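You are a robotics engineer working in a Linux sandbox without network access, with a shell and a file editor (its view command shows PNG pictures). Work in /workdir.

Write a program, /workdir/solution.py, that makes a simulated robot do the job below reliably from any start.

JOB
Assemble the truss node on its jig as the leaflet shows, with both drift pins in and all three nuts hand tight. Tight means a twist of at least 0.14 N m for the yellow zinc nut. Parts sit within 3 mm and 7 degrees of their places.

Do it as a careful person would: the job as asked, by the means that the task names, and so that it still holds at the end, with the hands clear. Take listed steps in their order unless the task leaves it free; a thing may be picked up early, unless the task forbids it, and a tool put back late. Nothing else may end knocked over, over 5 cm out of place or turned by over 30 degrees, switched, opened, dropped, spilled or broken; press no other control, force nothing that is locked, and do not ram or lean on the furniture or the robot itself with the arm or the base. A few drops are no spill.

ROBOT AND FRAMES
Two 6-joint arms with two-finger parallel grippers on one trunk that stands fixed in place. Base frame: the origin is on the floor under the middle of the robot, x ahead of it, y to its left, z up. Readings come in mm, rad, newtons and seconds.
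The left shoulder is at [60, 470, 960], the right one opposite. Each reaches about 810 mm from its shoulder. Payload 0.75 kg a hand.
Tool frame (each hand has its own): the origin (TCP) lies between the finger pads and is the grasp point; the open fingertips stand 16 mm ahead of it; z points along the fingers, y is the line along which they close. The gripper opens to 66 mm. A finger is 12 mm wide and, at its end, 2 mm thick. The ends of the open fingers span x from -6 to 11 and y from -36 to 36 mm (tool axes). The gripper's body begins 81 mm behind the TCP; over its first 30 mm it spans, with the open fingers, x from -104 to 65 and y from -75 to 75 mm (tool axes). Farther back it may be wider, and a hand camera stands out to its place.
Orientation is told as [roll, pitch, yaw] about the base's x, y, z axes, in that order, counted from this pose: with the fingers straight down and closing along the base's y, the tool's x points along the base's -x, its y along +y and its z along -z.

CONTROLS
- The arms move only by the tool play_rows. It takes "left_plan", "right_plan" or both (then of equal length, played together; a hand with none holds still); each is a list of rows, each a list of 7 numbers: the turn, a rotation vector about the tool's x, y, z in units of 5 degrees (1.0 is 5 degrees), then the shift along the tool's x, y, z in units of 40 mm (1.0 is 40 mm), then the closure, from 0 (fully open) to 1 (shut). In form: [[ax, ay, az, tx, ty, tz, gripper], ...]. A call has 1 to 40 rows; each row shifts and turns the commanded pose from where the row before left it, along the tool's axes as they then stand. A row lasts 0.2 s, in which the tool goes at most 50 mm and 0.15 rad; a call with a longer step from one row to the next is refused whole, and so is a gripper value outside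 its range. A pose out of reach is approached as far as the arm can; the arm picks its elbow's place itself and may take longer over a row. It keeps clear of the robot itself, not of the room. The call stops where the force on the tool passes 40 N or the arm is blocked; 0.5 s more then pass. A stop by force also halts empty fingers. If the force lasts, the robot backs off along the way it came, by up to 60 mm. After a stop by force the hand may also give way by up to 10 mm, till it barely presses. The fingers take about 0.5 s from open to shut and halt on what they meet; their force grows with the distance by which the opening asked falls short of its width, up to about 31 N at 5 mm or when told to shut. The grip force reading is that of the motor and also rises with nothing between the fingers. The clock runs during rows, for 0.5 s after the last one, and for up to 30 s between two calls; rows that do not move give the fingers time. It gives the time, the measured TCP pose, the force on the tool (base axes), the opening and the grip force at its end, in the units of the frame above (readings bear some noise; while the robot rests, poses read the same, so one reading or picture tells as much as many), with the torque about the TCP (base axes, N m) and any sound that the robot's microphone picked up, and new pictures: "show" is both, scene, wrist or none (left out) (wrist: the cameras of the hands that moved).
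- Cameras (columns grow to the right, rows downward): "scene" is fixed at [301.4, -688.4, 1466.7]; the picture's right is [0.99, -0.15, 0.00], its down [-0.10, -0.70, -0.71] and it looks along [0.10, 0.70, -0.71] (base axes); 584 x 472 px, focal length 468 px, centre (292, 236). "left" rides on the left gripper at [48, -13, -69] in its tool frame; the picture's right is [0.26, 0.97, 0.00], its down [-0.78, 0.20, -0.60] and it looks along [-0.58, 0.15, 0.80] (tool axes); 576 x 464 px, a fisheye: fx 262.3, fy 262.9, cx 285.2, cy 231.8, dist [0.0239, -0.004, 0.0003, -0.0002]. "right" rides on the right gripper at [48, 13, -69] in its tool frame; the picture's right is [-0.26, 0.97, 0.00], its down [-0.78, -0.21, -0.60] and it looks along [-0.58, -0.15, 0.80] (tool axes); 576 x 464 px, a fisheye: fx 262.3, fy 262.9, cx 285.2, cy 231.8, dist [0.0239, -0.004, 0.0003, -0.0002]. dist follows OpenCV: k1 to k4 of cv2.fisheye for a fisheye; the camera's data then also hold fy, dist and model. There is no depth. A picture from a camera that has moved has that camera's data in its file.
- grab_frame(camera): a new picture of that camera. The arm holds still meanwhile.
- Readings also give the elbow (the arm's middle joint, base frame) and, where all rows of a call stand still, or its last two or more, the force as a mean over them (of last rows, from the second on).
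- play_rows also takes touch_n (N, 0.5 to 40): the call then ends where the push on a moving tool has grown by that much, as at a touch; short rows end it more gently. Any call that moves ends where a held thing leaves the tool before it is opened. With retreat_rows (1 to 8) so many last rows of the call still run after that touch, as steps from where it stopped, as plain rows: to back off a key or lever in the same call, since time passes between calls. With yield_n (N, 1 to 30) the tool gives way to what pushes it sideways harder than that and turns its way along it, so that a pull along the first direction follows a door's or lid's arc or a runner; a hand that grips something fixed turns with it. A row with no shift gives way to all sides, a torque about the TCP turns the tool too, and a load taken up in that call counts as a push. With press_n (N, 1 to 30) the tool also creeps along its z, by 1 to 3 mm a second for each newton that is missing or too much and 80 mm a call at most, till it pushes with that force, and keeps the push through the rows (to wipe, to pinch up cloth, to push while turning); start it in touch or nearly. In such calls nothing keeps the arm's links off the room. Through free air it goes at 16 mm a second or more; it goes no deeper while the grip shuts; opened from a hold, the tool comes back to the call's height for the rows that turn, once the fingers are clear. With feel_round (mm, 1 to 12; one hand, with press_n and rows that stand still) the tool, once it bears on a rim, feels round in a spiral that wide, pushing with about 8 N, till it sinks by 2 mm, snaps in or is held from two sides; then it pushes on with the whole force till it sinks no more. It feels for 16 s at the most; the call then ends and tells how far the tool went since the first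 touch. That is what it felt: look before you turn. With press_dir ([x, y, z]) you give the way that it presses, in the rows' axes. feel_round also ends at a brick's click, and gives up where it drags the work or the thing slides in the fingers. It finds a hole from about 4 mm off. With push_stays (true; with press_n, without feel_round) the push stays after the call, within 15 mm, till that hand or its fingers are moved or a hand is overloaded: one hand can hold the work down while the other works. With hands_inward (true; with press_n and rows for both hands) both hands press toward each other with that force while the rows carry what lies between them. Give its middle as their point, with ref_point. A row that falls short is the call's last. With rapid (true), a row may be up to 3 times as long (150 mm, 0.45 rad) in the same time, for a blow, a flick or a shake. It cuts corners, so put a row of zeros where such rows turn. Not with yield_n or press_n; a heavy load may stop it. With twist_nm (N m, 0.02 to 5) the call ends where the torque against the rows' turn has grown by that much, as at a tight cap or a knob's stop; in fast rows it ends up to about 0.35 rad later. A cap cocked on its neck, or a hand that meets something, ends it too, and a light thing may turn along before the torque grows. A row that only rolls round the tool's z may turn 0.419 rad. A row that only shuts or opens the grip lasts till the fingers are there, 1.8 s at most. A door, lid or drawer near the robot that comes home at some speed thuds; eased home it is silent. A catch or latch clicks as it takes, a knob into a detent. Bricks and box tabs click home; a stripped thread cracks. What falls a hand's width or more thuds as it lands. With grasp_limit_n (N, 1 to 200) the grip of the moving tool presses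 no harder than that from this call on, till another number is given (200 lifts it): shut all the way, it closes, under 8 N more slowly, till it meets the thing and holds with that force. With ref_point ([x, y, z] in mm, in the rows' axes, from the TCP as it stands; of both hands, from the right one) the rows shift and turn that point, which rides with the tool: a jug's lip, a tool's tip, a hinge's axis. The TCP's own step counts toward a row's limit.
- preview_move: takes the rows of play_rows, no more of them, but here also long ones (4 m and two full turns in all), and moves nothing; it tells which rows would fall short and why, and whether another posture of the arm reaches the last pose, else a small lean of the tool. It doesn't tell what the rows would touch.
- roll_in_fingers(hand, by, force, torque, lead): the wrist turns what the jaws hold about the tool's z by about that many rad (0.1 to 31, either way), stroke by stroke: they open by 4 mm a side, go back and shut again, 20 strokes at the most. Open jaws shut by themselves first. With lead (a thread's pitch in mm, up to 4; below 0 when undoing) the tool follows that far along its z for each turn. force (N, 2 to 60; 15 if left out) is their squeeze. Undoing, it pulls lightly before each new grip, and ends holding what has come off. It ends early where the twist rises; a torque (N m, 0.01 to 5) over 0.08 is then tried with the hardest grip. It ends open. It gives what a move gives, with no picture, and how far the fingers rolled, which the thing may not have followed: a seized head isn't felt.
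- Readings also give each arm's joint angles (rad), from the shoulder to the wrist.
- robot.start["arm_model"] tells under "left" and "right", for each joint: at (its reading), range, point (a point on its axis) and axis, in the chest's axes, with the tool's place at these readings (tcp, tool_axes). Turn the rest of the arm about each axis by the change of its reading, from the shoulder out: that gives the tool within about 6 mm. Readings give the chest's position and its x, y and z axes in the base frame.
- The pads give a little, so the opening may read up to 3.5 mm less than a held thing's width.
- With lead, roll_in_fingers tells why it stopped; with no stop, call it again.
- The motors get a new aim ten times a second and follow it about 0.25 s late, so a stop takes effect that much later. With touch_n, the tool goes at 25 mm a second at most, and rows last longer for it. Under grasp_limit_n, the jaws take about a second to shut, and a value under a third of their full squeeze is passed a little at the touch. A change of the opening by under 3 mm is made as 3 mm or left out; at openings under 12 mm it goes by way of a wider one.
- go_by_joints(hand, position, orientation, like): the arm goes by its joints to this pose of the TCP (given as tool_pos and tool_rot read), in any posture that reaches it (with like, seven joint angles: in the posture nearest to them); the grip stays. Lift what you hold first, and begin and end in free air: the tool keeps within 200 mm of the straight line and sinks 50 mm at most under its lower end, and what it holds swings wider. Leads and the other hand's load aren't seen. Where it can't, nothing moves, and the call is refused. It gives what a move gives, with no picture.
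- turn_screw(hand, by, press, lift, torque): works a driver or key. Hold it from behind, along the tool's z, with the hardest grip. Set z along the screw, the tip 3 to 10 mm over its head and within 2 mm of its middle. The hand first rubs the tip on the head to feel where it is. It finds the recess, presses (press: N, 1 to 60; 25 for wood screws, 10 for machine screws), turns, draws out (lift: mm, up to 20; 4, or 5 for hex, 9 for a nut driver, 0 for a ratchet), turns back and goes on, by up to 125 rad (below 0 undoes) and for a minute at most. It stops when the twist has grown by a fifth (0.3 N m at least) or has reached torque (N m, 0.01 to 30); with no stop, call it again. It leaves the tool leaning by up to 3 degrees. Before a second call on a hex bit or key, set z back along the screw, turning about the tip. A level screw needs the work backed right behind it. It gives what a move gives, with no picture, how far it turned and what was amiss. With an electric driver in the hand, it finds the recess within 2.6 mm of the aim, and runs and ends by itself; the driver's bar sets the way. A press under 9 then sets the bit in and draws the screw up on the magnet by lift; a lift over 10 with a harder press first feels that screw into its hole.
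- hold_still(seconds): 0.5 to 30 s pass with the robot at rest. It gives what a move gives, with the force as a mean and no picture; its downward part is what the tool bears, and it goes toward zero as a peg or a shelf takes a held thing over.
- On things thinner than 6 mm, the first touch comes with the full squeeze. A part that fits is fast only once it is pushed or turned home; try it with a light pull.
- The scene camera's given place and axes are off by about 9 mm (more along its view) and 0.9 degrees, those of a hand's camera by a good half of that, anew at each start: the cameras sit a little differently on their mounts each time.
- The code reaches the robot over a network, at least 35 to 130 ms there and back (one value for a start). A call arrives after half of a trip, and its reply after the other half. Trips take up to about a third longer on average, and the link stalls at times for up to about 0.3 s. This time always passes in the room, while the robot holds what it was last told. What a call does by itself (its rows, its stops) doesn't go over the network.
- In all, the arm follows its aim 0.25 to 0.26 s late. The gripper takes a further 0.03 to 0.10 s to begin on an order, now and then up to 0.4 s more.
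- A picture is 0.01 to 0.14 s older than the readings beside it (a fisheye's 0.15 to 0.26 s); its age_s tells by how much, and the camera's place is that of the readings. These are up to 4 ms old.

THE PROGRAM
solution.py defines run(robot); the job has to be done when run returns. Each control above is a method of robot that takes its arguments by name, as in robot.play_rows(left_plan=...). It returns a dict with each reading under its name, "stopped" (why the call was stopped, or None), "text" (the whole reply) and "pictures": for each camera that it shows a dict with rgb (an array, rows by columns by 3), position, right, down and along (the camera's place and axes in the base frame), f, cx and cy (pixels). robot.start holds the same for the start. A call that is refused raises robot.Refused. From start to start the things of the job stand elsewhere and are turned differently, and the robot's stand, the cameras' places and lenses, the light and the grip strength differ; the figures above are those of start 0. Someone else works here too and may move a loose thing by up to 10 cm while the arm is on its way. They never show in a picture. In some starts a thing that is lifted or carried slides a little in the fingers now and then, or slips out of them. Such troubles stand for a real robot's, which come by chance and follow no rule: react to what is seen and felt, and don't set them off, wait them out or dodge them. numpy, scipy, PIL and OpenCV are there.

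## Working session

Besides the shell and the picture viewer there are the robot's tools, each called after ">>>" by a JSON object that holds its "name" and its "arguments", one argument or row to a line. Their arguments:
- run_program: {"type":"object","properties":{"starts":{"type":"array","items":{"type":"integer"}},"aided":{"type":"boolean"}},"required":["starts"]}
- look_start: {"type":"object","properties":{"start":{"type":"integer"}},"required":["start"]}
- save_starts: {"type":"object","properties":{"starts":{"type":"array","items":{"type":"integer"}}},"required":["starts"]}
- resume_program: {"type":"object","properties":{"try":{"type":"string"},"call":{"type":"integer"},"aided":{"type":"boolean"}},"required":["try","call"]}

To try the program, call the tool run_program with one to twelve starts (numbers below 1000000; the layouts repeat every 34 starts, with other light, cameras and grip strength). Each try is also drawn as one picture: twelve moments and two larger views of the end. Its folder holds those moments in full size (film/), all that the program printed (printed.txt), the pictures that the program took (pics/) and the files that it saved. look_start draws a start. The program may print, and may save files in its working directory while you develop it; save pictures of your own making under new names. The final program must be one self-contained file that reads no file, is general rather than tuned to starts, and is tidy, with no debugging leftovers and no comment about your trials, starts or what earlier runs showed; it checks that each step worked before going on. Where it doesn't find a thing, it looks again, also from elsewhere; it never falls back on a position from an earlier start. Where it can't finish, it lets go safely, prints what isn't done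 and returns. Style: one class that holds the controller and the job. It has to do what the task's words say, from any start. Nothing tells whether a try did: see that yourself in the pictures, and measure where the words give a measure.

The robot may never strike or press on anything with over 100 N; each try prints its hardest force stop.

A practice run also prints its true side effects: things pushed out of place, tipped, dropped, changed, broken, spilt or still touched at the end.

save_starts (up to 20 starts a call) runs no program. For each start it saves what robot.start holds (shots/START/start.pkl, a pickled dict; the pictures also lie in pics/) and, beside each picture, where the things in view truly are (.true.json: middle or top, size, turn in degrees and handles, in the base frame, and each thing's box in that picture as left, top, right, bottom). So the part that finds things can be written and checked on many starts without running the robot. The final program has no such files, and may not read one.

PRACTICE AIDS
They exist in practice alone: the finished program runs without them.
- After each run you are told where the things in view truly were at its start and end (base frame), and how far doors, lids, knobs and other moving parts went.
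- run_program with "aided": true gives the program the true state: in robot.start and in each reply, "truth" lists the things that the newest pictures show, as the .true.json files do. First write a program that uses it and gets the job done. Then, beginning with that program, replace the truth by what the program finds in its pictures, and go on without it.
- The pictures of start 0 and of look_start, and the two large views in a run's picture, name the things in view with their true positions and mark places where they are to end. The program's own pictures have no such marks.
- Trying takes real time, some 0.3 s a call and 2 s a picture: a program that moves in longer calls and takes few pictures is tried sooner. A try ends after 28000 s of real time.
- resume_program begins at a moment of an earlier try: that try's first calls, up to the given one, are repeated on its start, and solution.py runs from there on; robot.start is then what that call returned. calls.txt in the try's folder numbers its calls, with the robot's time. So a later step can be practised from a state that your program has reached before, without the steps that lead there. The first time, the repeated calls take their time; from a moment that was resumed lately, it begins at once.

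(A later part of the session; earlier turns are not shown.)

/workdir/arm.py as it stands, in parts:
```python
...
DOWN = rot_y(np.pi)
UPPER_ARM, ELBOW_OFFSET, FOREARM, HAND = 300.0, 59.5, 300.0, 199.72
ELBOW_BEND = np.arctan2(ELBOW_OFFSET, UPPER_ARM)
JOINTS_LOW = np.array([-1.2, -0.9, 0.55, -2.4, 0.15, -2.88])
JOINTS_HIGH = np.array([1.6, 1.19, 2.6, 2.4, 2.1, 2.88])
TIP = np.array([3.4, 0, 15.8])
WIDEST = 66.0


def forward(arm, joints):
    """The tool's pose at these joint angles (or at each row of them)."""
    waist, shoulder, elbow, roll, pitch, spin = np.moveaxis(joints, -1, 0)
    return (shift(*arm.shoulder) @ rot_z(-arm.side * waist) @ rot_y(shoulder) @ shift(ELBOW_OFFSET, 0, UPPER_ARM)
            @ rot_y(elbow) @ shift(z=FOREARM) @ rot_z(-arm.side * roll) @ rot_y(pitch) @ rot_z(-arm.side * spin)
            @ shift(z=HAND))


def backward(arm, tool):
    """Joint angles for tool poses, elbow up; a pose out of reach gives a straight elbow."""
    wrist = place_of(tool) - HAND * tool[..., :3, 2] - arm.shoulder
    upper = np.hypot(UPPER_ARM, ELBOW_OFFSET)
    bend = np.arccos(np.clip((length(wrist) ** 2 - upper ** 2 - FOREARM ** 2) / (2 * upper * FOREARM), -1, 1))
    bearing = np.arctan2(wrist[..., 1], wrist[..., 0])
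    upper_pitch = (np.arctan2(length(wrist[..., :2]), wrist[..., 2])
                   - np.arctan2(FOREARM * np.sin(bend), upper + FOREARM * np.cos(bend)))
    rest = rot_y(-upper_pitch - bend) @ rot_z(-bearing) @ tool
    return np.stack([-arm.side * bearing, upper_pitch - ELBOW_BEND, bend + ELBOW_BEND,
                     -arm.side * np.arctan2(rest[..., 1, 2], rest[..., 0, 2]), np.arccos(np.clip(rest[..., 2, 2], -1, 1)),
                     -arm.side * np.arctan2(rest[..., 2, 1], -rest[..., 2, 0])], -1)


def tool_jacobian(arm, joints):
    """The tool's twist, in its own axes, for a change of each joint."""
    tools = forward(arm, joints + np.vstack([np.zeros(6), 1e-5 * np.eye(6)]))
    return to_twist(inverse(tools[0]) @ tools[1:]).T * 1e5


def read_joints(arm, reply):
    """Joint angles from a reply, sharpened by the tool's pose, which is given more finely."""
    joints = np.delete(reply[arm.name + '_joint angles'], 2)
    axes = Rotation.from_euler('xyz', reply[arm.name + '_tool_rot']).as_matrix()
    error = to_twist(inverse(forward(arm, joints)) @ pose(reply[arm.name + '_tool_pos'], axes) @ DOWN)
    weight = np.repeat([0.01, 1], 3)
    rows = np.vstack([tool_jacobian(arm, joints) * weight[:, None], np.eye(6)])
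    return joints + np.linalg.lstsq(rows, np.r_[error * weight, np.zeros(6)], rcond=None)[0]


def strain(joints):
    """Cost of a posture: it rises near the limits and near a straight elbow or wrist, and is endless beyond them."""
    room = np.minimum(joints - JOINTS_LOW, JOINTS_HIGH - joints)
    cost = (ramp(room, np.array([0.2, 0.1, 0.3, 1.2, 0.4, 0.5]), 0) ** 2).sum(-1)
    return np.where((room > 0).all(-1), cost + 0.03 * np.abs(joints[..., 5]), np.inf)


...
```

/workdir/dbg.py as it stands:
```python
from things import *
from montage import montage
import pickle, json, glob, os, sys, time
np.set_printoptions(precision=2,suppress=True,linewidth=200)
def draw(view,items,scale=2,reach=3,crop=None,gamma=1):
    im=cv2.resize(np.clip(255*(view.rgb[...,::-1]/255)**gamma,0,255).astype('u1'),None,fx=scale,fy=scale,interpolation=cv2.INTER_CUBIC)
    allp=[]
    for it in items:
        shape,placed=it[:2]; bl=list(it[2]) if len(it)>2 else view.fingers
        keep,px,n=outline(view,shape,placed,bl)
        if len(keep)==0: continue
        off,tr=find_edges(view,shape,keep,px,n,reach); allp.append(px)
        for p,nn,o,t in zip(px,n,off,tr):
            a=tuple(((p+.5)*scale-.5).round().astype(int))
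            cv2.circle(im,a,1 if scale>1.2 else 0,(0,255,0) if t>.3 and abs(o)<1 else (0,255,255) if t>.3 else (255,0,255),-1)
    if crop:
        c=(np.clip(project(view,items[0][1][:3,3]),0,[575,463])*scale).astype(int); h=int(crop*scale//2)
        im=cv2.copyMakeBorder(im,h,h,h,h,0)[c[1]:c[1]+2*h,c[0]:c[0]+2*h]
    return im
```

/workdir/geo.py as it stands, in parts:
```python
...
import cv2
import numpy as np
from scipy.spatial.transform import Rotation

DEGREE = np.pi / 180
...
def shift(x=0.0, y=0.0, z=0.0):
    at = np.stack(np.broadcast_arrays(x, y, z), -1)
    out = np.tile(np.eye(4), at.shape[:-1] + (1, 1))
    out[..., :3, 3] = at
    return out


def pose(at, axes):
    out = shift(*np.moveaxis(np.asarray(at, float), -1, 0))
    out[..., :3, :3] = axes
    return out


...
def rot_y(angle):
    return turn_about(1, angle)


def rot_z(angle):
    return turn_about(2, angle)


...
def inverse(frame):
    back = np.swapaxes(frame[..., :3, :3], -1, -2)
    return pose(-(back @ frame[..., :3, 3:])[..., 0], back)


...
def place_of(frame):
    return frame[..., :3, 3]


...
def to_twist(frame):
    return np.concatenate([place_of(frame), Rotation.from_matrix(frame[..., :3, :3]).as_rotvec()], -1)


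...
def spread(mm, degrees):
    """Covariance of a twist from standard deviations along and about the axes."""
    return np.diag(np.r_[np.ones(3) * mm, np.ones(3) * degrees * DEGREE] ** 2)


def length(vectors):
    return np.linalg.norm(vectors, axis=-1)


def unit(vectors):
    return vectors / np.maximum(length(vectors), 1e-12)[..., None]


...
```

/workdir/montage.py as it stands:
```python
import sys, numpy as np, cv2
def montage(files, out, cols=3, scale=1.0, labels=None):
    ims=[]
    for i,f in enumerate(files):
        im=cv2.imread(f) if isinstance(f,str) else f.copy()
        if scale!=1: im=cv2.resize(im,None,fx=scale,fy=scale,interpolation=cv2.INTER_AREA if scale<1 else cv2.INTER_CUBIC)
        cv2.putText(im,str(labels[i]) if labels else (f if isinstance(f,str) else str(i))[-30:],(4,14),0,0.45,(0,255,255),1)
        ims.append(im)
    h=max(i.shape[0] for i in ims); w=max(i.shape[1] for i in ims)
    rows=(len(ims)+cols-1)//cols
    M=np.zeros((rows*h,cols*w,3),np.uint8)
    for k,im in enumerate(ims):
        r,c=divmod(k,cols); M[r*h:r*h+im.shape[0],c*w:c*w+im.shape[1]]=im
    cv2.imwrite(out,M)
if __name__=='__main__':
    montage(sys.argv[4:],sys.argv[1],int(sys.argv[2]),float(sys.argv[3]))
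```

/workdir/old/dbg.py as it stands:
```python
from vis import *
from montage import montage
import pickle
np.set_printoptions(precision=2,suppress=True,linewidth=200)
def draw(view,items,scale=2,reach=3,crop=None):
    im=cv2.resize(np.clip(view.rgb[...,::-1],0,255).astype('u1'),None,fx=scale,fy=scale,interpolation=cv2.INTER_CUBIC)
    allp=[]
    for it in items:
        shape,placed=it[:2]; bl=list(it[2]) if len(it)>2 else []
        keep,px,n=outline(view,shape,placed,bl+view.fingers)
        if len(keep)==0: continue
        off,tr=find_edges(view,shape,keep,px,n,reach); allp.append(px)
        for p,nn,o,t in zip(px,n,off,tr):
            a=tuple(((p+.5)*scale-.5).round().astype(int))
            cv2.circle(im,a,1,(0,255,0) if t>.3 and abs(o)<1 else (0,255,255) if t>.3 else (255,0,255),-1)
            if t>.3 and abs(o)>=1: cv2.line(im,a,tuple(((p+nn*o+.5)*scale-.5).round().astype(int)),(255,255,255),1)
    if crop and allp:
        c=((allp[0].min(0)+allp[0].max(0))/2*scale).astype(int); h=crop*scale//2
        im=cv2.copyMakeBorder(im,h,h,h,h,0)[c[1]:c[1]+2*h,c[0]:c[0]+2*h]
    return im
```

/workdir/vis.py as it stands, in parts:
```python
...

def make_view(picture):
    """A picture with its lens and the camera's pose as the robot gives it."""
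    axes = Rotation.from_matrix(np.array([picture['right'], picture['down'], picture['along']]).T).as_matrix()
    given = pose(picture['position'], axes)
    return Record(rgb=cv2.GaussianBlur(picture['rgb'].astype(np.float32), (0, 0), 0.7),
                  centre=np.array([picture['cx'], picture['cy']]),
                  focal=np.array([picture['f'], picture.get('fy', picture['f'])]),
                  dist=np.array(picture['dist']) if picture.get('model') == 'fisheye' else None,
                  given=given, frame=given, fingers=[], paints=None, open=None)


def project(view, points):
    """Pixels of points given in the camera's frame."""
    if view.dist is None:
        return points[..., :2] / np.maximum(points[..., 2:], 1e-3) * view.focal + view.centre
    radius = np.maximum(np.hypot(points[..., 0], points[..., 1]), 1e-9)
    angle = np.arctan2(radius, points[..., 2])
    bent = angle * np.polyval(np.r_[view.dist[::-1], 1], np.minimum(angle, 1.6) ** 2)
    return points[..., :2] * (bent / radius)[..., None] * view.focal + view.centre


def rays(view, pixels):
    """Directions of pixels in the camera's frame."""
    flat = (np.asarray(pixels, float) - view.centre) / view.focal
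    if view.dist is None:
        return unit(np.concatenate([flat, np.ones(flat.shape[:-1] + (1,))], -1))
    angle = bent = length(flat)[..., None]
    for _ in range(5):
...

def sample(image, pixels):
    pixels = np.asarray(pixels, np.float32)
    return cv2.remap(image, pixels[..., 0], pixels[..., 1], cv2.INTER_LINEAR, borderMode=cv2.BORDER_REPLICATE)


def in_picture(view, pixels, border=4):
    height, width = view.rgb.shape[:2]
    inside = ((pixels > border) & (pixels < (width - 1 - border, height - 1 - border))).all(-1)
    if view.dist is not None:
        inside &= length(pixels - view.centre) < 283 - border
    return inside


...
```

```bash
cd /workdir; cat > tmp/k1.py <<'E'
from dbg import *
A={h:Record(name=h,side=s,shoulder=np.array([60,470*s,960.])) for h,s in(('left',1),('right',-1))}
for run in('007_start0','008_start0','008_start5'):
    log=pickle.load(open(f'runs/{run}/log.pkl','rb'))
    for h in A:
        L=[];T=[];Q=[]
        for n,k,o,cmd in log:
            if n!='play_rows' or h+'_plan' not in k or o['stopped'] or h not in cmd: continue
            q=read_joints(A[h],o); F=forward(A[h],q); J=tool_jacobian(A[h],q)
            w=np.r_[F[:3,:3].T@o[h+'_contact_force']/1000,F[:3,:3].T@o[h+'_ft_torque']]
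            L.append((cmd[h]-q));T.append(J.T@w);Q.append(q)
        if len(L)<20: continue
        L,T,Q=map(np.array,(L,T,Q)); print(run,h,len(L))
        for j in range(6):
            g=np.c_[L[:,j],np.ones(len(L)),np.arange(len(L))/len(L)]
            ok=np.abs(L[:,j])<.06
            for _ in range(3):
                c=np.linalg.lstsq(g[ok],T[ok,j],rcond=None)[0]; r=g@c-T[:,j]; ok=np.abs(r)<2.5*r[ok].std()
            print('  j',j,'kp %.1f const %.2f drift %.2f rms %.3f'%(-c[0],c[1],c[2],r[ok].std()),'tau pct',np.percentile(T[:,j],[5,25,75,95]),'lag',np.percentile(L[:,j]*1e3,[5,25,75,95]))
print(log[5][2]['text'])
E
python tmp/k1.py
```

```text
007_start0 left 107
  j 0 kp 30.8 const -0.09 drift 0.12 rms 0.276 tau pct [-0.62 -0.2   0.21  0.52] lag [-4.02 -1.89  1.71  3.32]
  j 1 kp 22.9 const -0.21 drift -0.21 rms 0.711 tau pct [-1.04 -0.34  0.69  1.32] lag [-40.82 -34.11 -10.96  -5.42]
  j 2 kp 117.9 const -0.90 drift -1.22 rms 1.082 tau pct [-1.92 -1.25  1.03  2.25] lag [-23.43 -17.34  -7.11   0.83]
  j 3 kp 3.4 const 0.00 drift 0.01 rms 0.099 tau pct [-0.18 -0.07  0.06  0.16] lag [-2.34 -0.19  3.51  6.35]
  j 4 kp 4.5 const 0.08 drift -0.39 rms 0.977 tau pct [-1.54 -0.92  0.6   1.56] lag [-6.27  2.32  9.9  14.67]
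  j 5 kp 2.5 const 0.02 drift -0.03 rms 0.022 tau pct [-0.04 -0.02  0.02  0.04] lag [-4.95 -2.98  2.2   5.97]
007_start0 right 92
  j 0 kp 47.3 const -0.02 drift 0.21 rms 0.235 tau pct [-0.41 -0.14  0.15  0.4 ] lag [-2.15 -0.41  3.59  5.72]
  j 1 kp 31.3 const -0.50 drift 0.15 rms 0.630 tau pct [-1.08 -0.45  0.6   1.22] lag [-31.66 -26.44  -5.82  -2.68]
  j 2 kp 153.9 const -1.58 drift 0.07 rms 0.664 tau pct [-2.08 -1.12  0.9   2.1 ] lag [-20.66 -15.81  -3.35   2.1 ]
  j 3 kp 13.3 const 0.00 drift -0.01 rms 0.080 tau pct [-0.15 -0.07  0.07  0.2 ] lag [-6.33 -3.15  1.76  5.12]
  j 4 kp 18.8 const -0.20 drift 0.21 rms 0.717 tau pct [-1.34 -0.49  0.36  1.19] lag [-5.27 -1.39  4.07  9.44]
  j 5 kp 2.2 const -0.00 drift 0.00 rms 0.031 tau pct [-0.05 -0.03  0.02  0.05] lag [-5.4  -1.7   4.67  8.32]
008_start0 left 121
  j 0 kp 16.9 const 0.03 drift -0.04 rms 0.228 tau pct [-0.43 -0.17  0.13  0.43] lag [-2.85 -0.4   3.69  6.21]
  j 1 kp 48.3 const -0.82 drift 0.52 rms 0.438 tau pct [-1.11 -0.52  0.48  1.51] lag [-33.49 -26.15  -3.06   0.6 ]
  j 2 kp 104.6 const -0.92 drift 1.20 rms 0.681 tau pct [-1.35 -0.62  0.51  1.66] lag [-10.8   -6.7   -0.94   6.46]
  j 3 kp 6.6 const -0.01 drift -0.01 rms 0.074 tau pct [-0.15 -0.07  0.03  0.14] lag [-4.79 -1.98  1.61  4.79]
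  j 4 kp 29.5 const -0.08 drift -0.19 rms 0.472 tau pct [-1.08 -0.29  0.3   1.09] lag [-17.27  -9.66  -3.16   0.94]
  j 5 kp 1.6 const -0.00 drift 0.00 rms 0.028 tau pct [-0.06 -0.02  0.02  0.05] lag [-4.51 -1.24  5.12  9.31]
008_start0 right 121
  j 0 kp 5.8 const 0.02 drift -0.05 rms 0.204 tau pct [-0.36 -0.15  0.15  0.34] lag [-6.07 -2.56  2.72  4.51]
  j 1 kp 57.8 const -0.82 drift -0.24 rms 0.498 tau pct [-1.03 -0.79  0.61  1.41] lag [-35.72 -28.67  -5.07  -2.45]
  j 2 kp 111.0 const -0.82 drift 0.74 rms 0.683 tau pct [-1.46 -0.8   0.54  1.93] lag [-13.13  -9.13   1.06   5.65]
  j 3 kp 14.1 const 0.01 drift -0.01 rms 0.101 tau pct [-0.2  -0.08  0.06  0.18] lag [-4.36 -1.14  3.21  4.96]
  j 4 kp 13.5 const -0.21 drift 0.39 rms 0.378 tau pct [-0.95 -0.28  0.1   1.04] lag [-7.12 -2.26  3.69  6.16]
  j 5 kp 1.9 const 0.00 drift -0.01 rms 0.029 tau pct [-0.05 -0.02  0.01  0.05] lag [-8.19 -2.16  3.43  5.65]
008_start5 left 121
  j 0 kp 6.6 const -0.03 drift 0.05 rms 0.237 tau pct [-0.43 -0.16  0.16  0.42] lag [-2.43 -0.28  2.52  6.72]
  j 1 kp 54.1 const -0.87 drift 0.52 rms 0.464 tau pct [-1.01 -0.59  0.72  1.5 ] lag [-34.27 -27.18  -2.93   0.48]
  j 2 kp 127.1 const -0.99 drift 1.32 rms 0.710 tau pct [-1.6  -0.58  0.63  1.62] lag [-9.42 -5.93 -0.37  6.97]
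  j 3 kp -2.8 const 0.00 drift -0.01 rms 0.081 tau pct [-0.14 -0.06  0.06  0.14] lag [-3.55 -1.71  2.48  4.55]
  j 4 kp 12.9 const -0.29 drift 0.41 rms 0.536 tau pct [-1.19 -0.38  0.29  1.06] lag [-16.97 -11.48  -3.13  -0.02]
  j 5 kp 1.7 const 0.01 drift -0.01 rms 0.022 tau pct [-0.04 -0.02  0.02  0.04] lag [-5.42 -0.58  4.61  9.92]
008_start5 right 121
  j 0 kp 17.2 const -0.05 drift 0.13 rms 0.181 tau pct [-0.33 -0.1   0.13  0.37] lag [-6.64 -3.49  1.83  3.29]
  j 1 kp 57.4 const -0.69 drift -0.37 rms 0.300 tau pct [-0.86 -0.62  0.5   1.22] lag [-36.69 -28.06  -5.34  -2.09]
  j 2 kp 82.3 const -0.49 drift 0.23 rms 0.566 tau pct [-1.27 -0.61  0.32  1.34] lag [-12.11  -7.99   1.23   6.3 ]
  j 3 kp 15.4 const -0.01 drift 0.07 rms 0.099 tau pct [-0.16 -0.08  0.09  0.19] lag [-3.26 -0.86  3.82  5.31]
  j 4 kp -25.2 const -0.17 drift 0.25 rms 0.303 tau pct [-0.96 -0.26  0.08  0.85] lag [-5.29 -2.07  2.47  5.49]
  j 5 kp 2.3 const 0.00 drift -0.02 rms 0.022 tau pct [-0.04 -0.02  0.01  0.04] lag [-7.29 -3.73  1.85  4.07]
t: 5.6
left_tool_pos: [424.0, 123.4, 850.6]
left_tool_rot: [-0.005, -0.129, -0.754]
left_contact_force: [4.1, -4.2, -1.4]
left_ft_torque: [0.13, 0.06, -0.01]
left_width: 66.1
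left_gripper_force: 0.0
left_joint angles: [0.759, 0.555, 0.0, 1.482, 0.005, 0.976, 0.002]
left_elbow: [210.7, 325.9, 1184.1]
right_tool_pos: [393.0, -232.1, 890.6]
right_tool_rot: [0.005, 0.035, 0.606]
right_contact_force: [0.5, -0.8, 1.7]
right_ft_torque: [-0.03, 0.11, 0.01]
right_width: 66.1
right_gripper_force: 0.0
right_joint angles: [0.616, 0.314, 0.0, 1.731, 0.007, 1.133, 0.007]
right_elbow: [182.1, -384.1, 1226.9]
left joints allow a turn about the tool's z of: [2.967, -2.967]
right joints allow a turn about the tool's z of: [2.967, -2.967]
chest position: [0.2, 0.0, 959.8]
chest axes: [[1.0, 0.0, 0.0], [0.0, 1.0, 0.0], [0.0, 0.0, 1.0]]
```

```bash
cd /workdir; python -c "
from dbg import *
V=pickle.load(open('tmp/V7.pkl','rb'))
montage([V[i]['pic']['rgb'][...,::-1] for i in (0,5,16,21,36,40)],'tmp/m.png',3)
for i in (0,5,16,21,36,40): print(V[i]['o'][V[i]['h']+'_tool_pos'],V[i]['o'][V[i]['h']+'_tool_rot'])
"
```

```text
[448.3, 103.2, 922.3] [0.01, 0.01, 0.114]
[467.7, -60.1, 833.2] [-0.002, -0.597, -0.913]
[585.3, 279.8, 794.8] [0.002, 0.019, -0.351]
[399.6, 341.1, 802.1] [0.002, 0.007, -0.363]
[387.7, -326.8, 793.5] [0.002, 0.005, 0.414]
[575.2, -192.6, 870.5] [0.002, -0.15, 0.487]
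```

View /workdir/tmp/m.png

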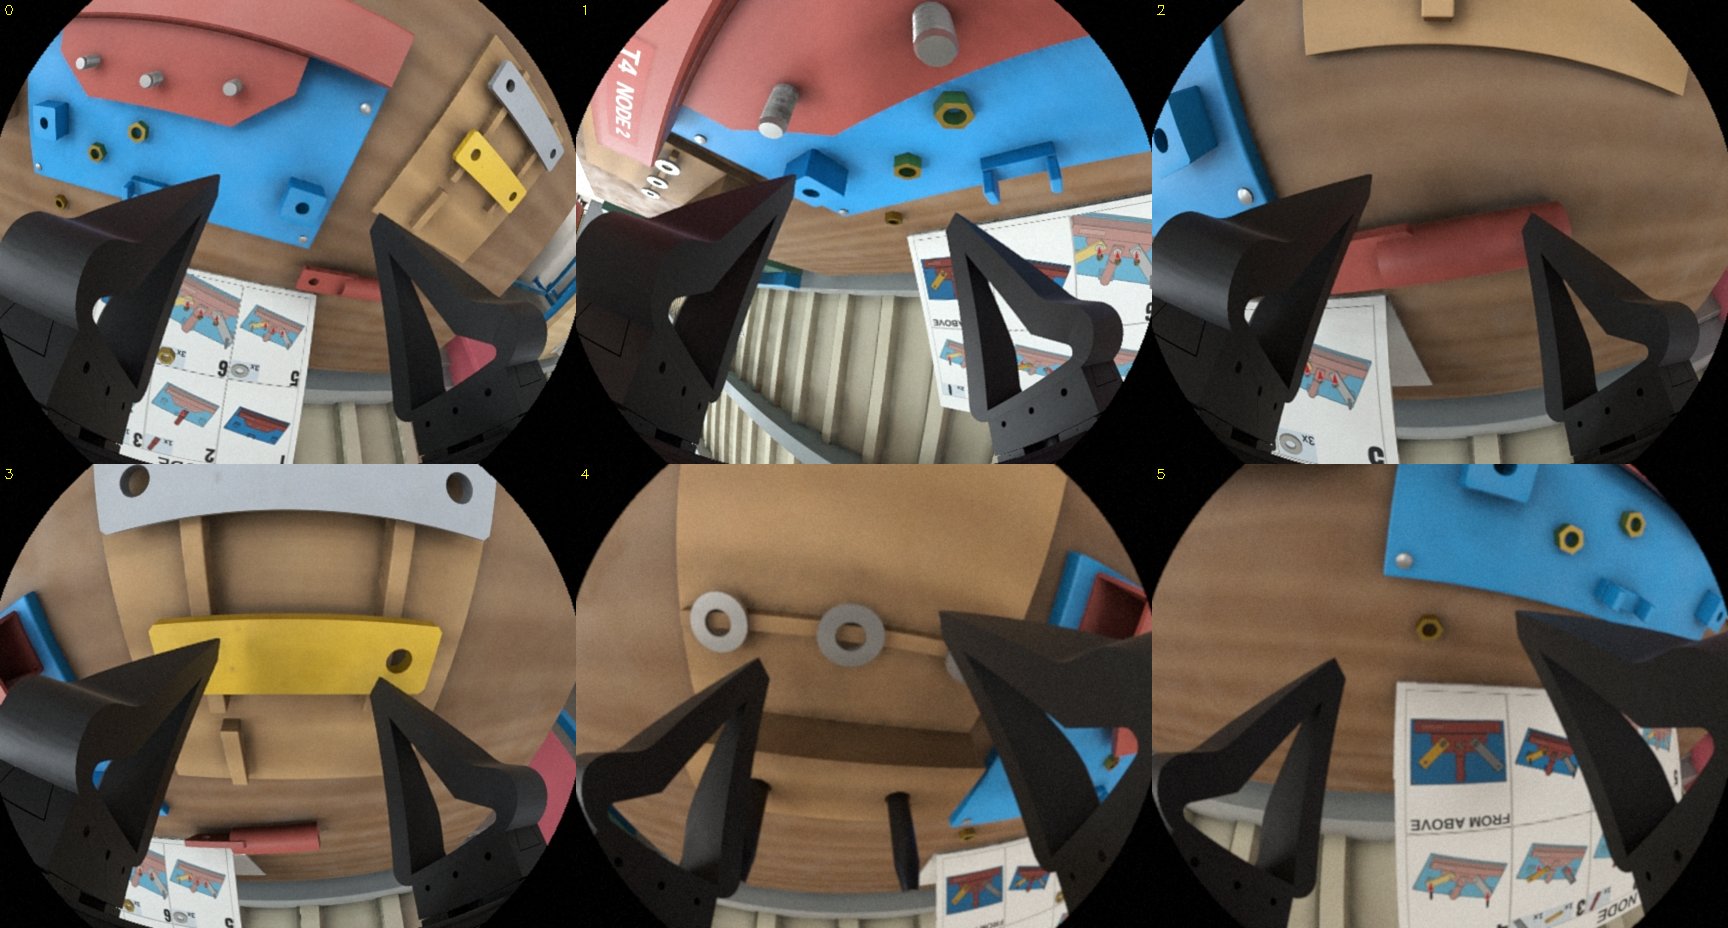

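```bash
cd /workdir
python - <<'E'
import re
s=open('vis.py').read()
a=s.index("def make_view"); b=s.index("def sample")
s=s[:a]+'''def make_view(picture):
    """A fisheye picture with its lens and the camera's pose as the robot gives it."""
    axes = Rotation.from_matrix(np.array([picture['right'], picture['down'], picture['along']]).T).as_matrix()
    return Record(rgb=cv2.GaussianBlur(picture['rgb'].astype(np.float32), (0, 0), 0.7),
                  centre=np.array([picture['cx'], picture['cy']]), focal=np.array([picture['f'], picture['fy']]),
                  bend=np.r_[picture['dist'][::-1], 1], frame=pose(picture['position'], axes),
                  fingers=[], paints=None, open=None)


def project(view, points):
    """Pixels of points given in the camera's frame."""
    radius = np.maximum(np.hypot(points[..., 0], points[..., 1]), 1e-9)
    angle = np.arctan2(radius, points[..., 2])
    bent = angle * np.polyval(view.bend, np.minimum(angle, 1.6) ** 2)
    return points[..., :2] * (bent / radius)[..., None] * view.focal + view.centre


def rays(view, pixels):
    """Directions of pixels in the camera's frame."""
    flat = (np.asarray(pixels, float) - view.centre) / view.focal
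    angle = bent = length(flat)[..., None]
    for _ in range(5):
        angle = bent / np.polyval(view.bend, angle ** 2)
    return np.concatenate([unit(flat) * np.sin(angle), np.cos(angle)], -1)


'''+s[b:]
s=s.replace('''    if view.dist is not None:
        inside &= length(pixels - view.centre) < 283 - border
    return inside
''','''    return inside & (length(pixels - view.centre) < 283 - border)
''')
open('vis.py','w').write(s)
s=open('arm.py').read()
a=s.index("def backward"); b=s.index("def tool_jacobian")
s=s[:a]+'''def backward(arm, tool):
    """Joint angles for tool poses, elbow up; a pose out of reach gives an elbow just beyond its limit."""
    wrist = place_of(tool) - HAND * tool[..., :3, 2] - arm.shoulder
    upper = np.hypot(UPPER_ARM, ELBOW_OFFSET)
    cosine = (length(wrist) ** 2 - upper ** 2 - FOREARM ** 2) / (2 * upper * FOREARM)
    bend = np.arccos(np.clip(cosine, -1, np.cos(JOINTS_LOW[2] - ELBOW_BEND - 0.07)))
    bearing = np.arctan2(wrist[..., 1], wrist[..., 0])
    upper_pitch = (np.arctan2(length(wrist[..., :2]), wrist[..., 2])
                   - np.arctan2(FOREARM * np.sin(bend), upper + FOREARM * np.cos(bend)))
    rest = rot_y(-upper_pitch - bend) @ rot_z(-bearing) @ tool
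    return np.stack([-arm.side * bearing, upper_pitch - ELBOW_BEND, bend + ELBOW_BEND,
                     -arm.side * np.arctan2(rest[..., 1, 2], rest[..., 0, 2]),
                     np.arccos(np.clip(rest[..., 2, 2], -1, 1)),
                     -arm.side * np.arctan2(rest[..., 2, 1], -rest[..., 2, 0])], -1)


'''+s[b:]
s=s.replace('''def read_joints(''','''def sag(arm, joints, mass):
    """How far the motors' aims must lead the joints to carry this mass at the tool, and the arm's own share."""
    heights = forward(arm, joints[..., None, :] + np.vstack([np.zeros(6), 1e-5 * np.eye(6)]))[..., 2, 3]
    return (heights[..., 1:] - heights[..., :1]) * 100 * 9.81 * (mass + OWN_MASS) / STIFFNESS


def read_joints(''')
s=s.replace('''WIDEST = 66.0
''','''WIDEST = 66.0
STIFFNESS = np.array([60, 57, 115, 15, 25, 2.2])
FRICTION = np.array([2.3, 15, 4.5, 2, 3, 3]) / 1000
OWN_MASS = 0.2
''')
open('arm.py','w').write(s)
s=open('geo.py').read()
s=s.replace("import numpy as np\n","import numpy as np\nfrom scipy.linalg import block_diag\n")
open('geo.py','w').write(s)
E
cat > job.py <<'E'
from things import *


# ---------------------------------------------------------------- the job

class TrussJob:
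    """Both arms, what is known of the bench, and the steps of the leaflet."""

    # x, y, z, yaw and outward tilt of the left tool for a look round; the right one's are mirrored.
    SURVEY = [(400, 130, 950, -25, 0), (500, 130, 950, -25, 15), (560, 380, 950, 0, 12), (400, 380, 950, 0, 0)]
    PARKING = (330, 480, 950, 0, 0)

    def __init__(self, robot):
        self.robot, self.random = robot, np.random.default_rng(0)
        self.doubt, self.bodies, self.parts, self.furniture = np.zeros((0, 0)), [], [], []
        self.arms = [self.make_arm('left', 1), self.make_arm('right', -1)]
        self.jig = None
        self.take_readings(robot.start)

    # ------------------------------------------------------------ moving

    def make_arm(self, name, side):
        return Record(name=name, side=side, shoulder=np.array([60.0, 470 * side, 960]), offsets=np.zeros(6),
                      slot=self.new_slot(np.eye(6) * (2 * DEGREE) ** 2), aim=None, drift=np.zeros(6), opening=WIDEST,
                      camera=None, held=None)

    def take_readings(self, reply):
        for arm in self.arms:
            arm.joints, arm.width = read_joints(arm, reply), reply[arm.name + '_width']

    def tool(self, arm):
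        return forward(arm, arm.joints + arm.offsets)

    def solve(self, arm, tools):
        """The joint readings at which the tool truly has these poses."""
        return backward(arm, tools) - arm.offsets

    def lead(self, arm, joints):
        """How far the aims must lead these joint angles, friction aside."""
        return arm.drift + sag(arm, joints, arm.held.kind.mass if arm.held else 0.0)

    def play(self, arm, aims, openings):
        """Sends the motors through these aims, one to a row."""
        openings = np.broadcast_to(openings, len(aims))
        for first in range(0, len(aims), 40):
            batch = slice(first, first + 40)
            tools = forward(arm, np.vstack([arm.aim, aims[batch]]))
            steps = to_twist(inverse(tools[:-1]) @ tools[1:])
            rows = np.c_[steps[:, 3:] / (5 * DEGREE), steps[:, :3] / 40, 1 - openings[batch] / WIDEST]
            reply = self.robot.play_rows(**{arm.name + '_plan': rows.tolist()})
            self.take_readings(reply)
            arm.aim, arm.opening = aims[batch][-1], openings[batch][-1]
            if reply['stopped']:
                self.set_aim(arm, arm.joints + self.lead(arm, arm.joints))
                raise RuntimeError(f"the {arm.name} arm was stopped: {reply['stopped']}")

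    def set_aim(self, arm, aim):
        """Rows only add to the commanded pose, so small errors gather in it; this sets it outright."""
        tool = forward(arm, aim)
        angles = Rotation.from_matrix((tool @ DOWN)[:3, :3]).as_euler('xyz')
        self.take_readings(self.robot.go_by_joints(hand=arm.name, position=place_of(tool).tolist(),
                                                   orientation=angles.tolist(), like=np.insert(aim, 2, 0).tolist()))
        arm.aim, arm.drift = aim, np.zeros(6)

    def follow(self, arm, way, pace=28.0, opening=None, free=True):
        """Goes through these joint angles at so many mm a row, with the aims leading by sag and friction."""
        way = np.vstack([arm.joints, np.clip(way, JOINTS_LOW - 0.08, JOINTS_HIGH + 0.02)])
        legs = np.maximum(length(np.diff(place_of(forward(arm, way)), axis=0)) / pace,
                          np.abs(np.diff(way, axis=0)) @ (0.8, 0.8, 0.8, 0.8, 0.8, 1) / 0.11)
        along = np.r_[0, np.cumsum(legs + 1e-6)]
        speeds = np.r_[0.3, 0.7, np.ones(int(along[-1])), 0.6, 0.25][-2 - int(2 * along[-1]):]
        joints = np.array([np.interp(np.cumsum(speeds) / speeds.sum() * along[-1], along, column)
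                           for column in way.T]).T
        lean_in = np.clip((arm.aim - arm.joints - self.lead(arm, arm.joints)) / FRICTION, -1, 1)
        aims, turning, run = [], arm.joints, np.zeros(6)
        for row in joints:
            moves = (np.abs(row - turning) > 0.001) | ((row - turning) * run > 0)
            run = np.where(moves, np.where((row - turning) * run > 0, run, 0) + row - turning, run)
            lean_in, turning = np.where(moves, np.sign(run), lean_in), np.where(moves, row, turning)
            aims.append(turning + self.lead(arm, row) + FRICTION * lean_in)
        self.play(arm, np.array(aims + aims[-1:]), arm.opening if opening is None else opening)
        if free:
            lag = arm.aim - arm.joints - self.lead(arm, arm.joints)
            arm.drift = arm.drift + np.where(np.abs(run) > 0.004, 0.7 * (lag - FRICTION * lean_in),
                                             lag - np.clip(lag, -1.3 * FRICTION, 1.3 * FRICTION))

    def stand(self, arm, x, y, z, yaw, tilt):
        """Joint readings for a tool pose given for the left arm."""
        return self.solve(arm, shift(x, y * arm.side, z) @ rot_z(yaw * arm.side * DEGREE) @ rot_y(-tilt * DEGREE) @ DOWN)

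    # ------------------------------------------------------------ seeing

    def new_slot(self, doubt):
        self.doubt = block_diag(self.doubt, doubt)
        return slice(len(self.doubt) - 6, len(self.doubt))

    def add_body(self, frame, doubt, **fields):
        """Something whose pose is estimated: in the base frame, or in the tool's frame while an arm carries it."""
        self.bodies.append(Record(frame=frame, slot=self.new_slot(doubt), **{'arm': None, **fields}))
        return self.bodies[-1]

    def snap(self, arm):
        view = make_view(self.robot.grab_frame(camera=arm.name)['pictures'][arm.name])
        if arm.camera is None:
            arm.camera = self.add_body(inverse(self.tool(arm)) @ view.frame, spread(5, 0.6), arm=arm)
        view.arm, view.joints, view.width = arm, arm.joints, arm.width
        return view

    def run(self):
        for arm in self.arms:
            self.set_aim(arm, self.stand(arm, *self.PARKING))
        for arm in self.arms:
            for stand, opening in zip([(430, 200, 900, -100, 10), (430, 180, 900, 20, 5)] + self.SURVEY, (20, 40, 66, 66, 66, 66)):
                self.follow(arm, self.stand(arm, *stand), opening=opening)
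                self.snap(arm)
            self.follow(arm, self.stand(arm, *self.PARKING))


def run(robot):
    TrussJob(robot).run()
E
cat > dev.py <<'E'


import pickle, time, traceback
class Logged:
    def __init__(s, robot):
        s.r = robot; s.start = robot.start; s.Refused = robot.Refused; s.job = None
        s.log = [dict(name='start', k={}, o=s.strip(robot.start))]
    def strip(s, o):
        o = dict(o)
        o['pictures'] = {c: {**{k: v for k, v in p.items() if k != 'rgb'}, 'png': cv2.imencode('.png', p['rgb'], [16, 1])[1].tobytes()} for c, p in (o.get('pictures') or {}).items()}
        return o
    def note(s, what, **k): s.log.append(dict(name='note', what=what, **k))
    def __getattr__(s, name):
        def call(**k):
            j = s.job
            state = {a.name: dict(aim=a.aim, drift=a.drift, offsets=a.offsets.copy(), held=a.held.kind.name if a.held else None) for a in j.arms} if j else None
            stack = [f.name for f in traceback.extract_stack()[:-1] if f.filename == __file__] if '__file__' in globals() else [f.name for f in traceback.extract_stack()[-9:-1]]
            try: o = getattr(s.r, name)(**k)
            except Exception as e:
                s.log.append(dict(name='refused', k=k, e=str(e))); raise
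            s.log.append(dict(name=name, k=k, o=s.strip(o), state=state, stack=stack, cpu=time.process_time()))
            return o
        return call
def run(robot):
    r = Logged(robot)
    try:
        r.job = Job(r); r.job.run()
    except Exception:
        print(traceback.format_exc()[-900:])
    finally:
        pickle.dump(r.log, open('log.pkl', 'wb'))
Job = TrussJob
E
cat > mk.sh <<'E'
#!/bin/bash
cd /workdir
{ cat geo.py; for f in vis.py arm.py things.py job.py; do tail -n +2 $f; done; cat /dev/null "$@"; } > solution.py
python -c "import ast;ast.parse(open('solution.py').read())"
E
cat > replay.py <<'E'
from dbg import *
from job import *
def load(run):
    d=run if os.path.isdir(run) else sorted(glob.glob(f'/workdir/runs/{run}*'))[0]
    return pickle.load(open(d+'/log.pkl','rb'))
def full(o):
    o=dict(o); o['pictures']={c:{**p,'rgb':cv2.imdecode(np.frombuffer(p['png'],'u1'),1)} for c,p in o['pictures'].items()}
    return o
class End(BaseException): pass
class Replay:
    class Refused(Exception): pass
    def __init__(s,log,stop=None):
        s.calls=[e for e in log if e['name']!='note']; s.start=full(s.calls[0]['o']); s.i=0; s.stop=stop or len(s.calls)
    def note(s,*a,**k): pass
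    def __getattr__(s,name):
        def call(**k):
            s.i+=1
            if s.i>=s.stop: raise End('end of log')
            e=s.calls[s.i]
            if e['name']!=name: raise End(f'diverged at {s.i}: {name} vs {e["name"]}')
            return full(e['o'])
        return call
E
./mk.sh dev.py; python - <<'E'
from replay import *
st=pickle.load(open('shots/0/start.pkl','rb'))
j=TrussJob(Record(start=st))
for s in j.SURVEY+[j.PARKING,(430, 200, 900, -100, 10), (430, 180, 900, 20, 5)]:
    q=j.stand(j.arms[0],*s); print(s,q,strain(q),sag(j.arms[0],q,0)*1e3)
P=np.array([[pickle.load(open(f'shots/{s}/start.pkl','rb'))[h+'_tool_pos'] for h in('left','right')] for s in range(34)])
print(P.min(0),P.max(0)); print(P[:,:,:].reshape(34,6).round())
E
```

```text
(400, 130, 950, -25, 0) [ 0.79  0.46  1.29 -0.    1.39  0.35] 0.010471975511965975 [  0.   -16.55  -5.04   0.     0.     0.  ]
(500, 130, 950, -25, 15) [ 0.68  0.55  1.15 -0.07  1.18  0.26] 0.007853122614831249 [  0.   -19.14  -5.93  -1.62  -3.92   0.  ]
(560, 380, 950, 0, 12) [ 0.19  0.41  1.38 -0.04  1.14  0.21] 0.006237376434994002 [  0.   -17.48  -5.69  -1.02  -3.19   0.  ]
(400, 380, 950, 0, 0) [ 0.26  0.04  1.9  -0.    1.2   0.26] 0.007763126758910928 [  0.   -12.11  -4.78   0.     0.     0.  ]
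(330, 480, 950, 0, 0) [-0.04 -0.22  2.18  0.    1.17 -0.04] 0.0011106034762179008 [ 0.   -9.3  -4.72  0.    0.    0.  ]
(430, 200, 900, -100, 10) [ 0.56  0.39  1.59  0.18  1.1  -1.26] 0.03785721859868928 [  0.   -15.73  -4.92   3.86  -0.83   0.  ]
(430, 180, 900, 20, 5) [ 0.7   0.44  1.5  -0.08  1.16  1.08] 0.03231107126474007 [  0.   -16.17  -4.93  -1.84  -0.65   0.  ]
[[ 266.    -1.3  970.7]
 [ 261.3 -744.9  970.3]] [[ 474.7  334.6 1088.5]
 [ 414.5  -80.2 1098.8]]
[[ 278.   78. 1053.  261. -124. 1088.]
 [ 341.   88. 1040.  346. -233. 1063.]
 [ 340.   92.  972.  265. -115. 1084.]
 [ 325.  139. 1054.  312. -165. 1059.]
 [ 318.  152. 1045.  332. -708.  993.]
 [ 348.   52. 1025.  313. -277. 1099.]
 [ 340.   94. 1006.  306. -175. 1081.]
 [ 334.  111.  994.  342. -239. 1072.]
 [ 320.  150. 1044.  331. -122. 1013.]
 [ 329.  128. 1012.  303. -182. 1094.]
 [ 348.   57. 1020.  368. -265. 1001.]
 [ 475.  335.  999.  361. -671. 1009.]
 [ 348.   56. 1002.  362. -208. 1036.]
 [ 377.  178.  996.  326. -135. 1005.]
 [ 434.  262. 1013.  346. -690.  970.]
 [ 348.   52.  972.  343. -238. 1058.]
 [ 376.  180.  995.  331. -122. 1048.]
 [ 337.  103.  973.  365. -202. 1046.]
 [ 393.  211. 1022.  342.  -80. 1006.]
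 [ 266.  114. 1072.  329. -127. 1007.]
 [ 346.   67. 1033.  386. -242. 1039.]
 [ 340.   95.  996.  357. -215. 1002.]
 [ 274.   93. 1088.  368. -196.  999.]
 [ 332.  120. 1047.  316. -159. 1068.]
 [ 334.  115. 1002.  310. -168. 1097.]
 [ 328.  130. 1052.  319. -152. 1057.]
 [ 337.  102.  972.  370. -298. 1062.]
 [ 331.  124. 1032.  388. -151.  973.]
 [ 351.   -1.  971.  400. -309. 1060.]
 [ 374.  186. 1019.  322. -719. 1015.]
 [ 344.   74.  997.  343. -237. 1064.]
 [ 346.   69. 1011.  297. -745. 1044.]
 [ 351.    9.  971.  414. -410.  994.]
 [ 336.  109. 1017.  338. -245. 1018.]]
```

>>> {"name": "run_program", "arguments": {
  "starts": [27]
}}

```text
start 27: the program ran to its end; ended at 64 s after 28 calls; force stops 0; side effects: none; picture: runs/009_start27/film.png
truly, at the start (base frame, mm): long flat brace middle [436.0, 438.0, 765.0], turned -88.0 degrees; short flat brace middle [521.0, 441.0, 765.0], turned -88.0 degrees; tube strut middle [696.0, 399.0, 759.0], turned 119.0 degrees; drift pin middle [528.0, -205.0, 792.0], turned -94.0 degrees; drift pin middle [522.0, -285.0, 792.0], turned -94.0 degrees; large washer middle [445.0, -181.0, 759.0], turned -94.0 degrees; large washer middle [440.0, -239.0, 759.0], turned -94.0 degrees; large washer middle [436.0, -296.0, 759.0], turned -94.0 degrees; yellow zinc nut middle [321.0, -114.0, 750.0], turned -86.0 degrees; yellow zinc nut middle [638.0, -270.0, 745.0], turned 177.0 degrees; yellow zinc nut middle [500.0, -379.0, 745.0], turned -127.0 degrees; fixings holder middle [443.0, -239.0, 760.0], turned -94.0 degrees; truss node leaflet middle [732.0, 18.0, 873.0], turned -82.0 degrees
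truly, at the end (base frame, mm): long flat brace middle [436.0, 438.0, 765.0], turned -88.0 degrees; short flat brace middle [521.0, 441.0, 765.0], turned -88.0 degrees; tube strut middle [696.0, 399.0, 759.0], turned 119.0 degrees; drift pin middle [528.0, -205.0, 792.0], turned -94.0 degrees; drift pin middle [522.0, -285.0, 792.0], turned -94.0 degrees; large washer middle [445.0, -181.0, 759.0], turned -94.0 degrees; large washer middle [440.0, -239.0, 759.0], turned -94.0 degrees; large washer middle [436.0, -296.0, 759.0], turned -94.0 degrees; yellow zinc nut middle [321.0, -114.0, 750.0], turned -86.0 degrees; yellow zinc nut middle [638.0, -270.0, 745.0], turned 177.0 degrees; yellow zinc nut middle [500.0, -379.0, 745.0], turned -127.0 degrees; brace rest middle [521.0, 441.0, 750.0], turned -88.0 degrees; fixings holder middle [443.0, -239.0, 760.0], turned -94.0 degrees
```

```bash
cd /workdir; cat runs/009_start27/printed.txt | head; head -12 runs/009_start27/calls.txt | cut -c1-150; ls runs/009_start27; python - <<'E'
from replay import *
L=load('009')
ims=[full(e['o'])['pictures'] for e in L if e['name']=='grab_frame']
montage([list(p.values())[0]['rgb'][...,::-1] for p in ims],'tmp/m.png',4,0.8)
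E
```

```text
1 1.9 s go_by_joints
2 3.6 s go_by_joints
3 10.2 s play_rows
4 10.3 s grab_frame
5 16.9 s play_rows
6 17.0 s grab_frame
7 20.8 s play_rows
8 20.9 s grab_frame
9 23.5 s play_rows
10 23.5 s grab_frame
11 26.9 s play_rows
12 27.0 s grab_frame
calls.txt
film
film.png
log.pkl
pics
printed.txt
solution.py
```

View /workdir/tmp/m.png

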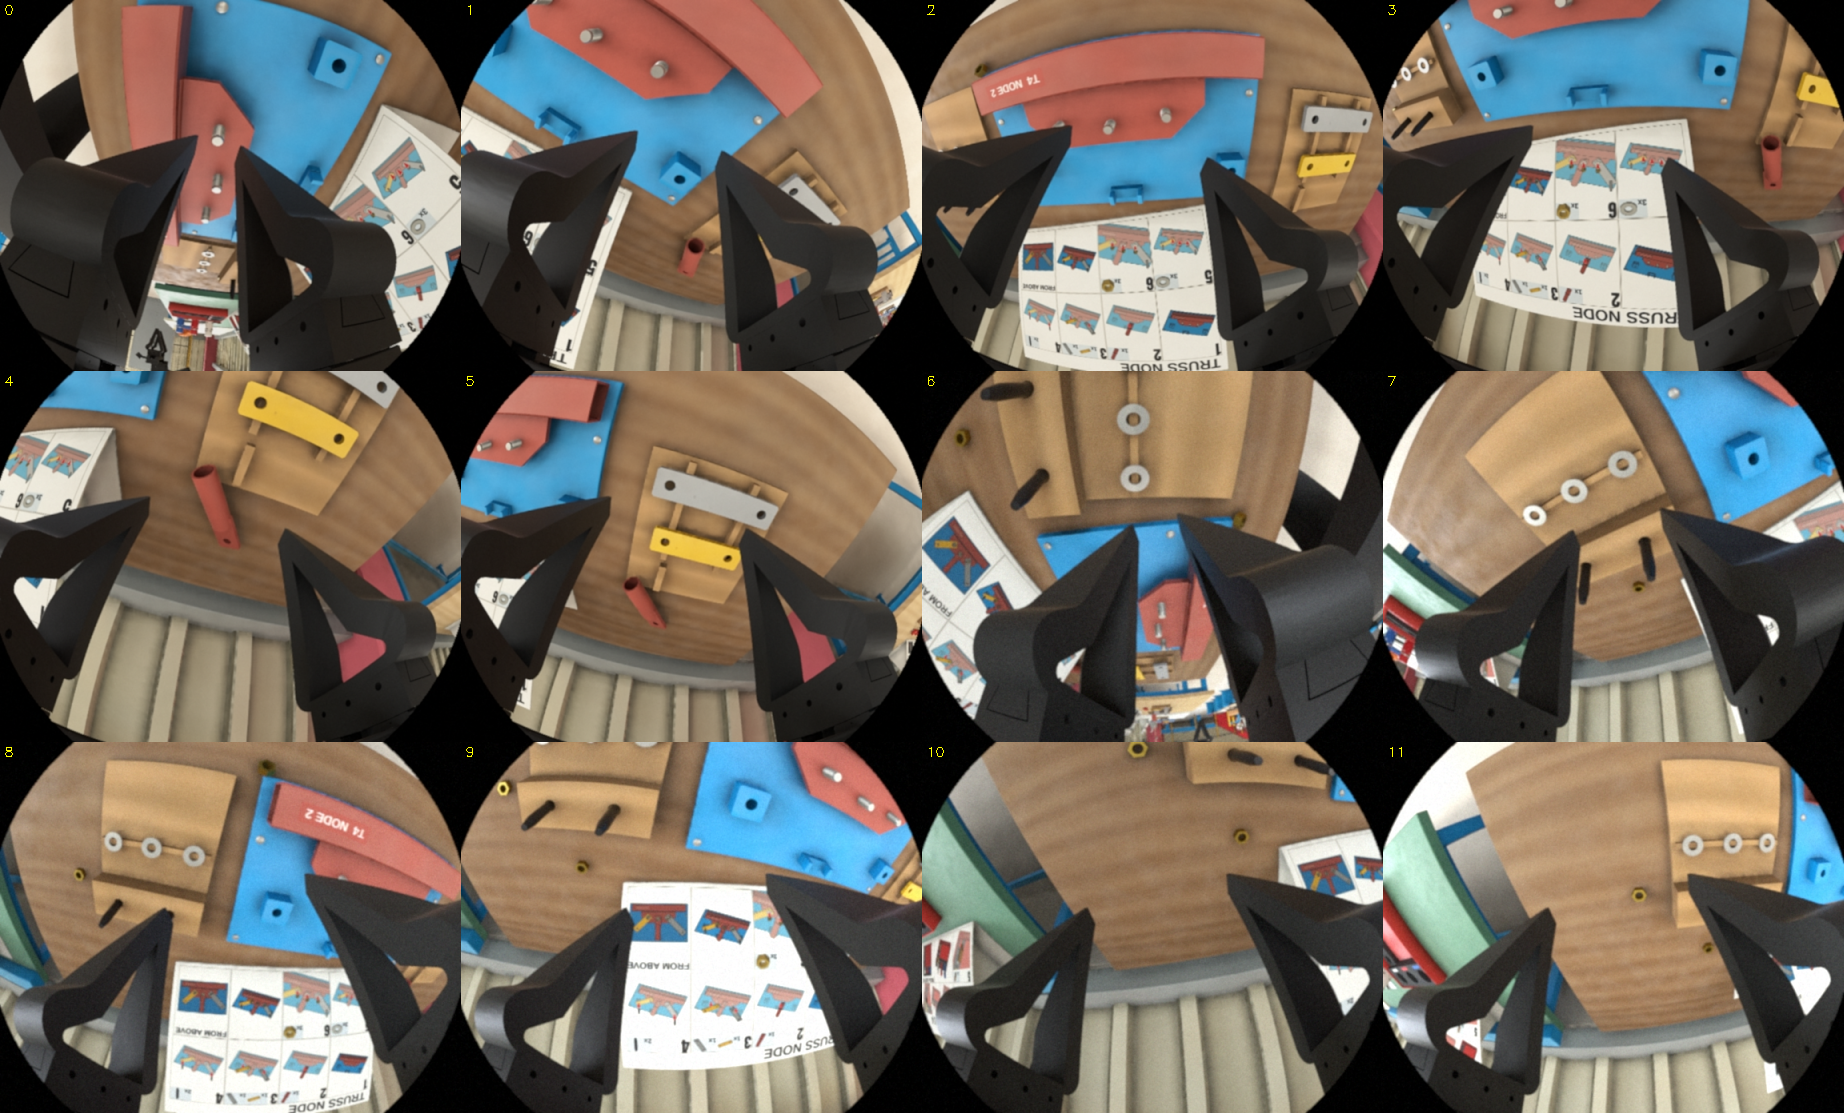

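```bash
cd /workdir; python - <<'E'
s=open('job.py').read()
s=s.replace("SURVEY = [(400, 130, 950, -25, 0), (500, 130, 950, -25, 15), (560, 380, 950, 0, 12), (400, 380, 950, 0, 0)]",
"SURVEY = [(320, 110, 960, -20, 0), (490, 110, 960, -30, 2), (570, 370, 960, 0, 0), (380, 390, 960, 0, 0)]")
a=s.index("    def run(self):")
s=s[:a]+'''    def run(self):
        for arm in self.arms:
            self.set_aim(arm, self.stand(arm, *self.PARKING))
        for arm in self.arms:
            for stand in self.SURVEY:
                self.follow(arm, self.stand(arm, *stand), 35)
                self.snap(arm)
            self.follow(arm, self.stand(arm, *self.PARKING))


def run(robot):
    TrussJob(robot).run()
'''
open('job.py','w').write(s)
E
./mk.sh dev.py
```

```text
(no output)
```

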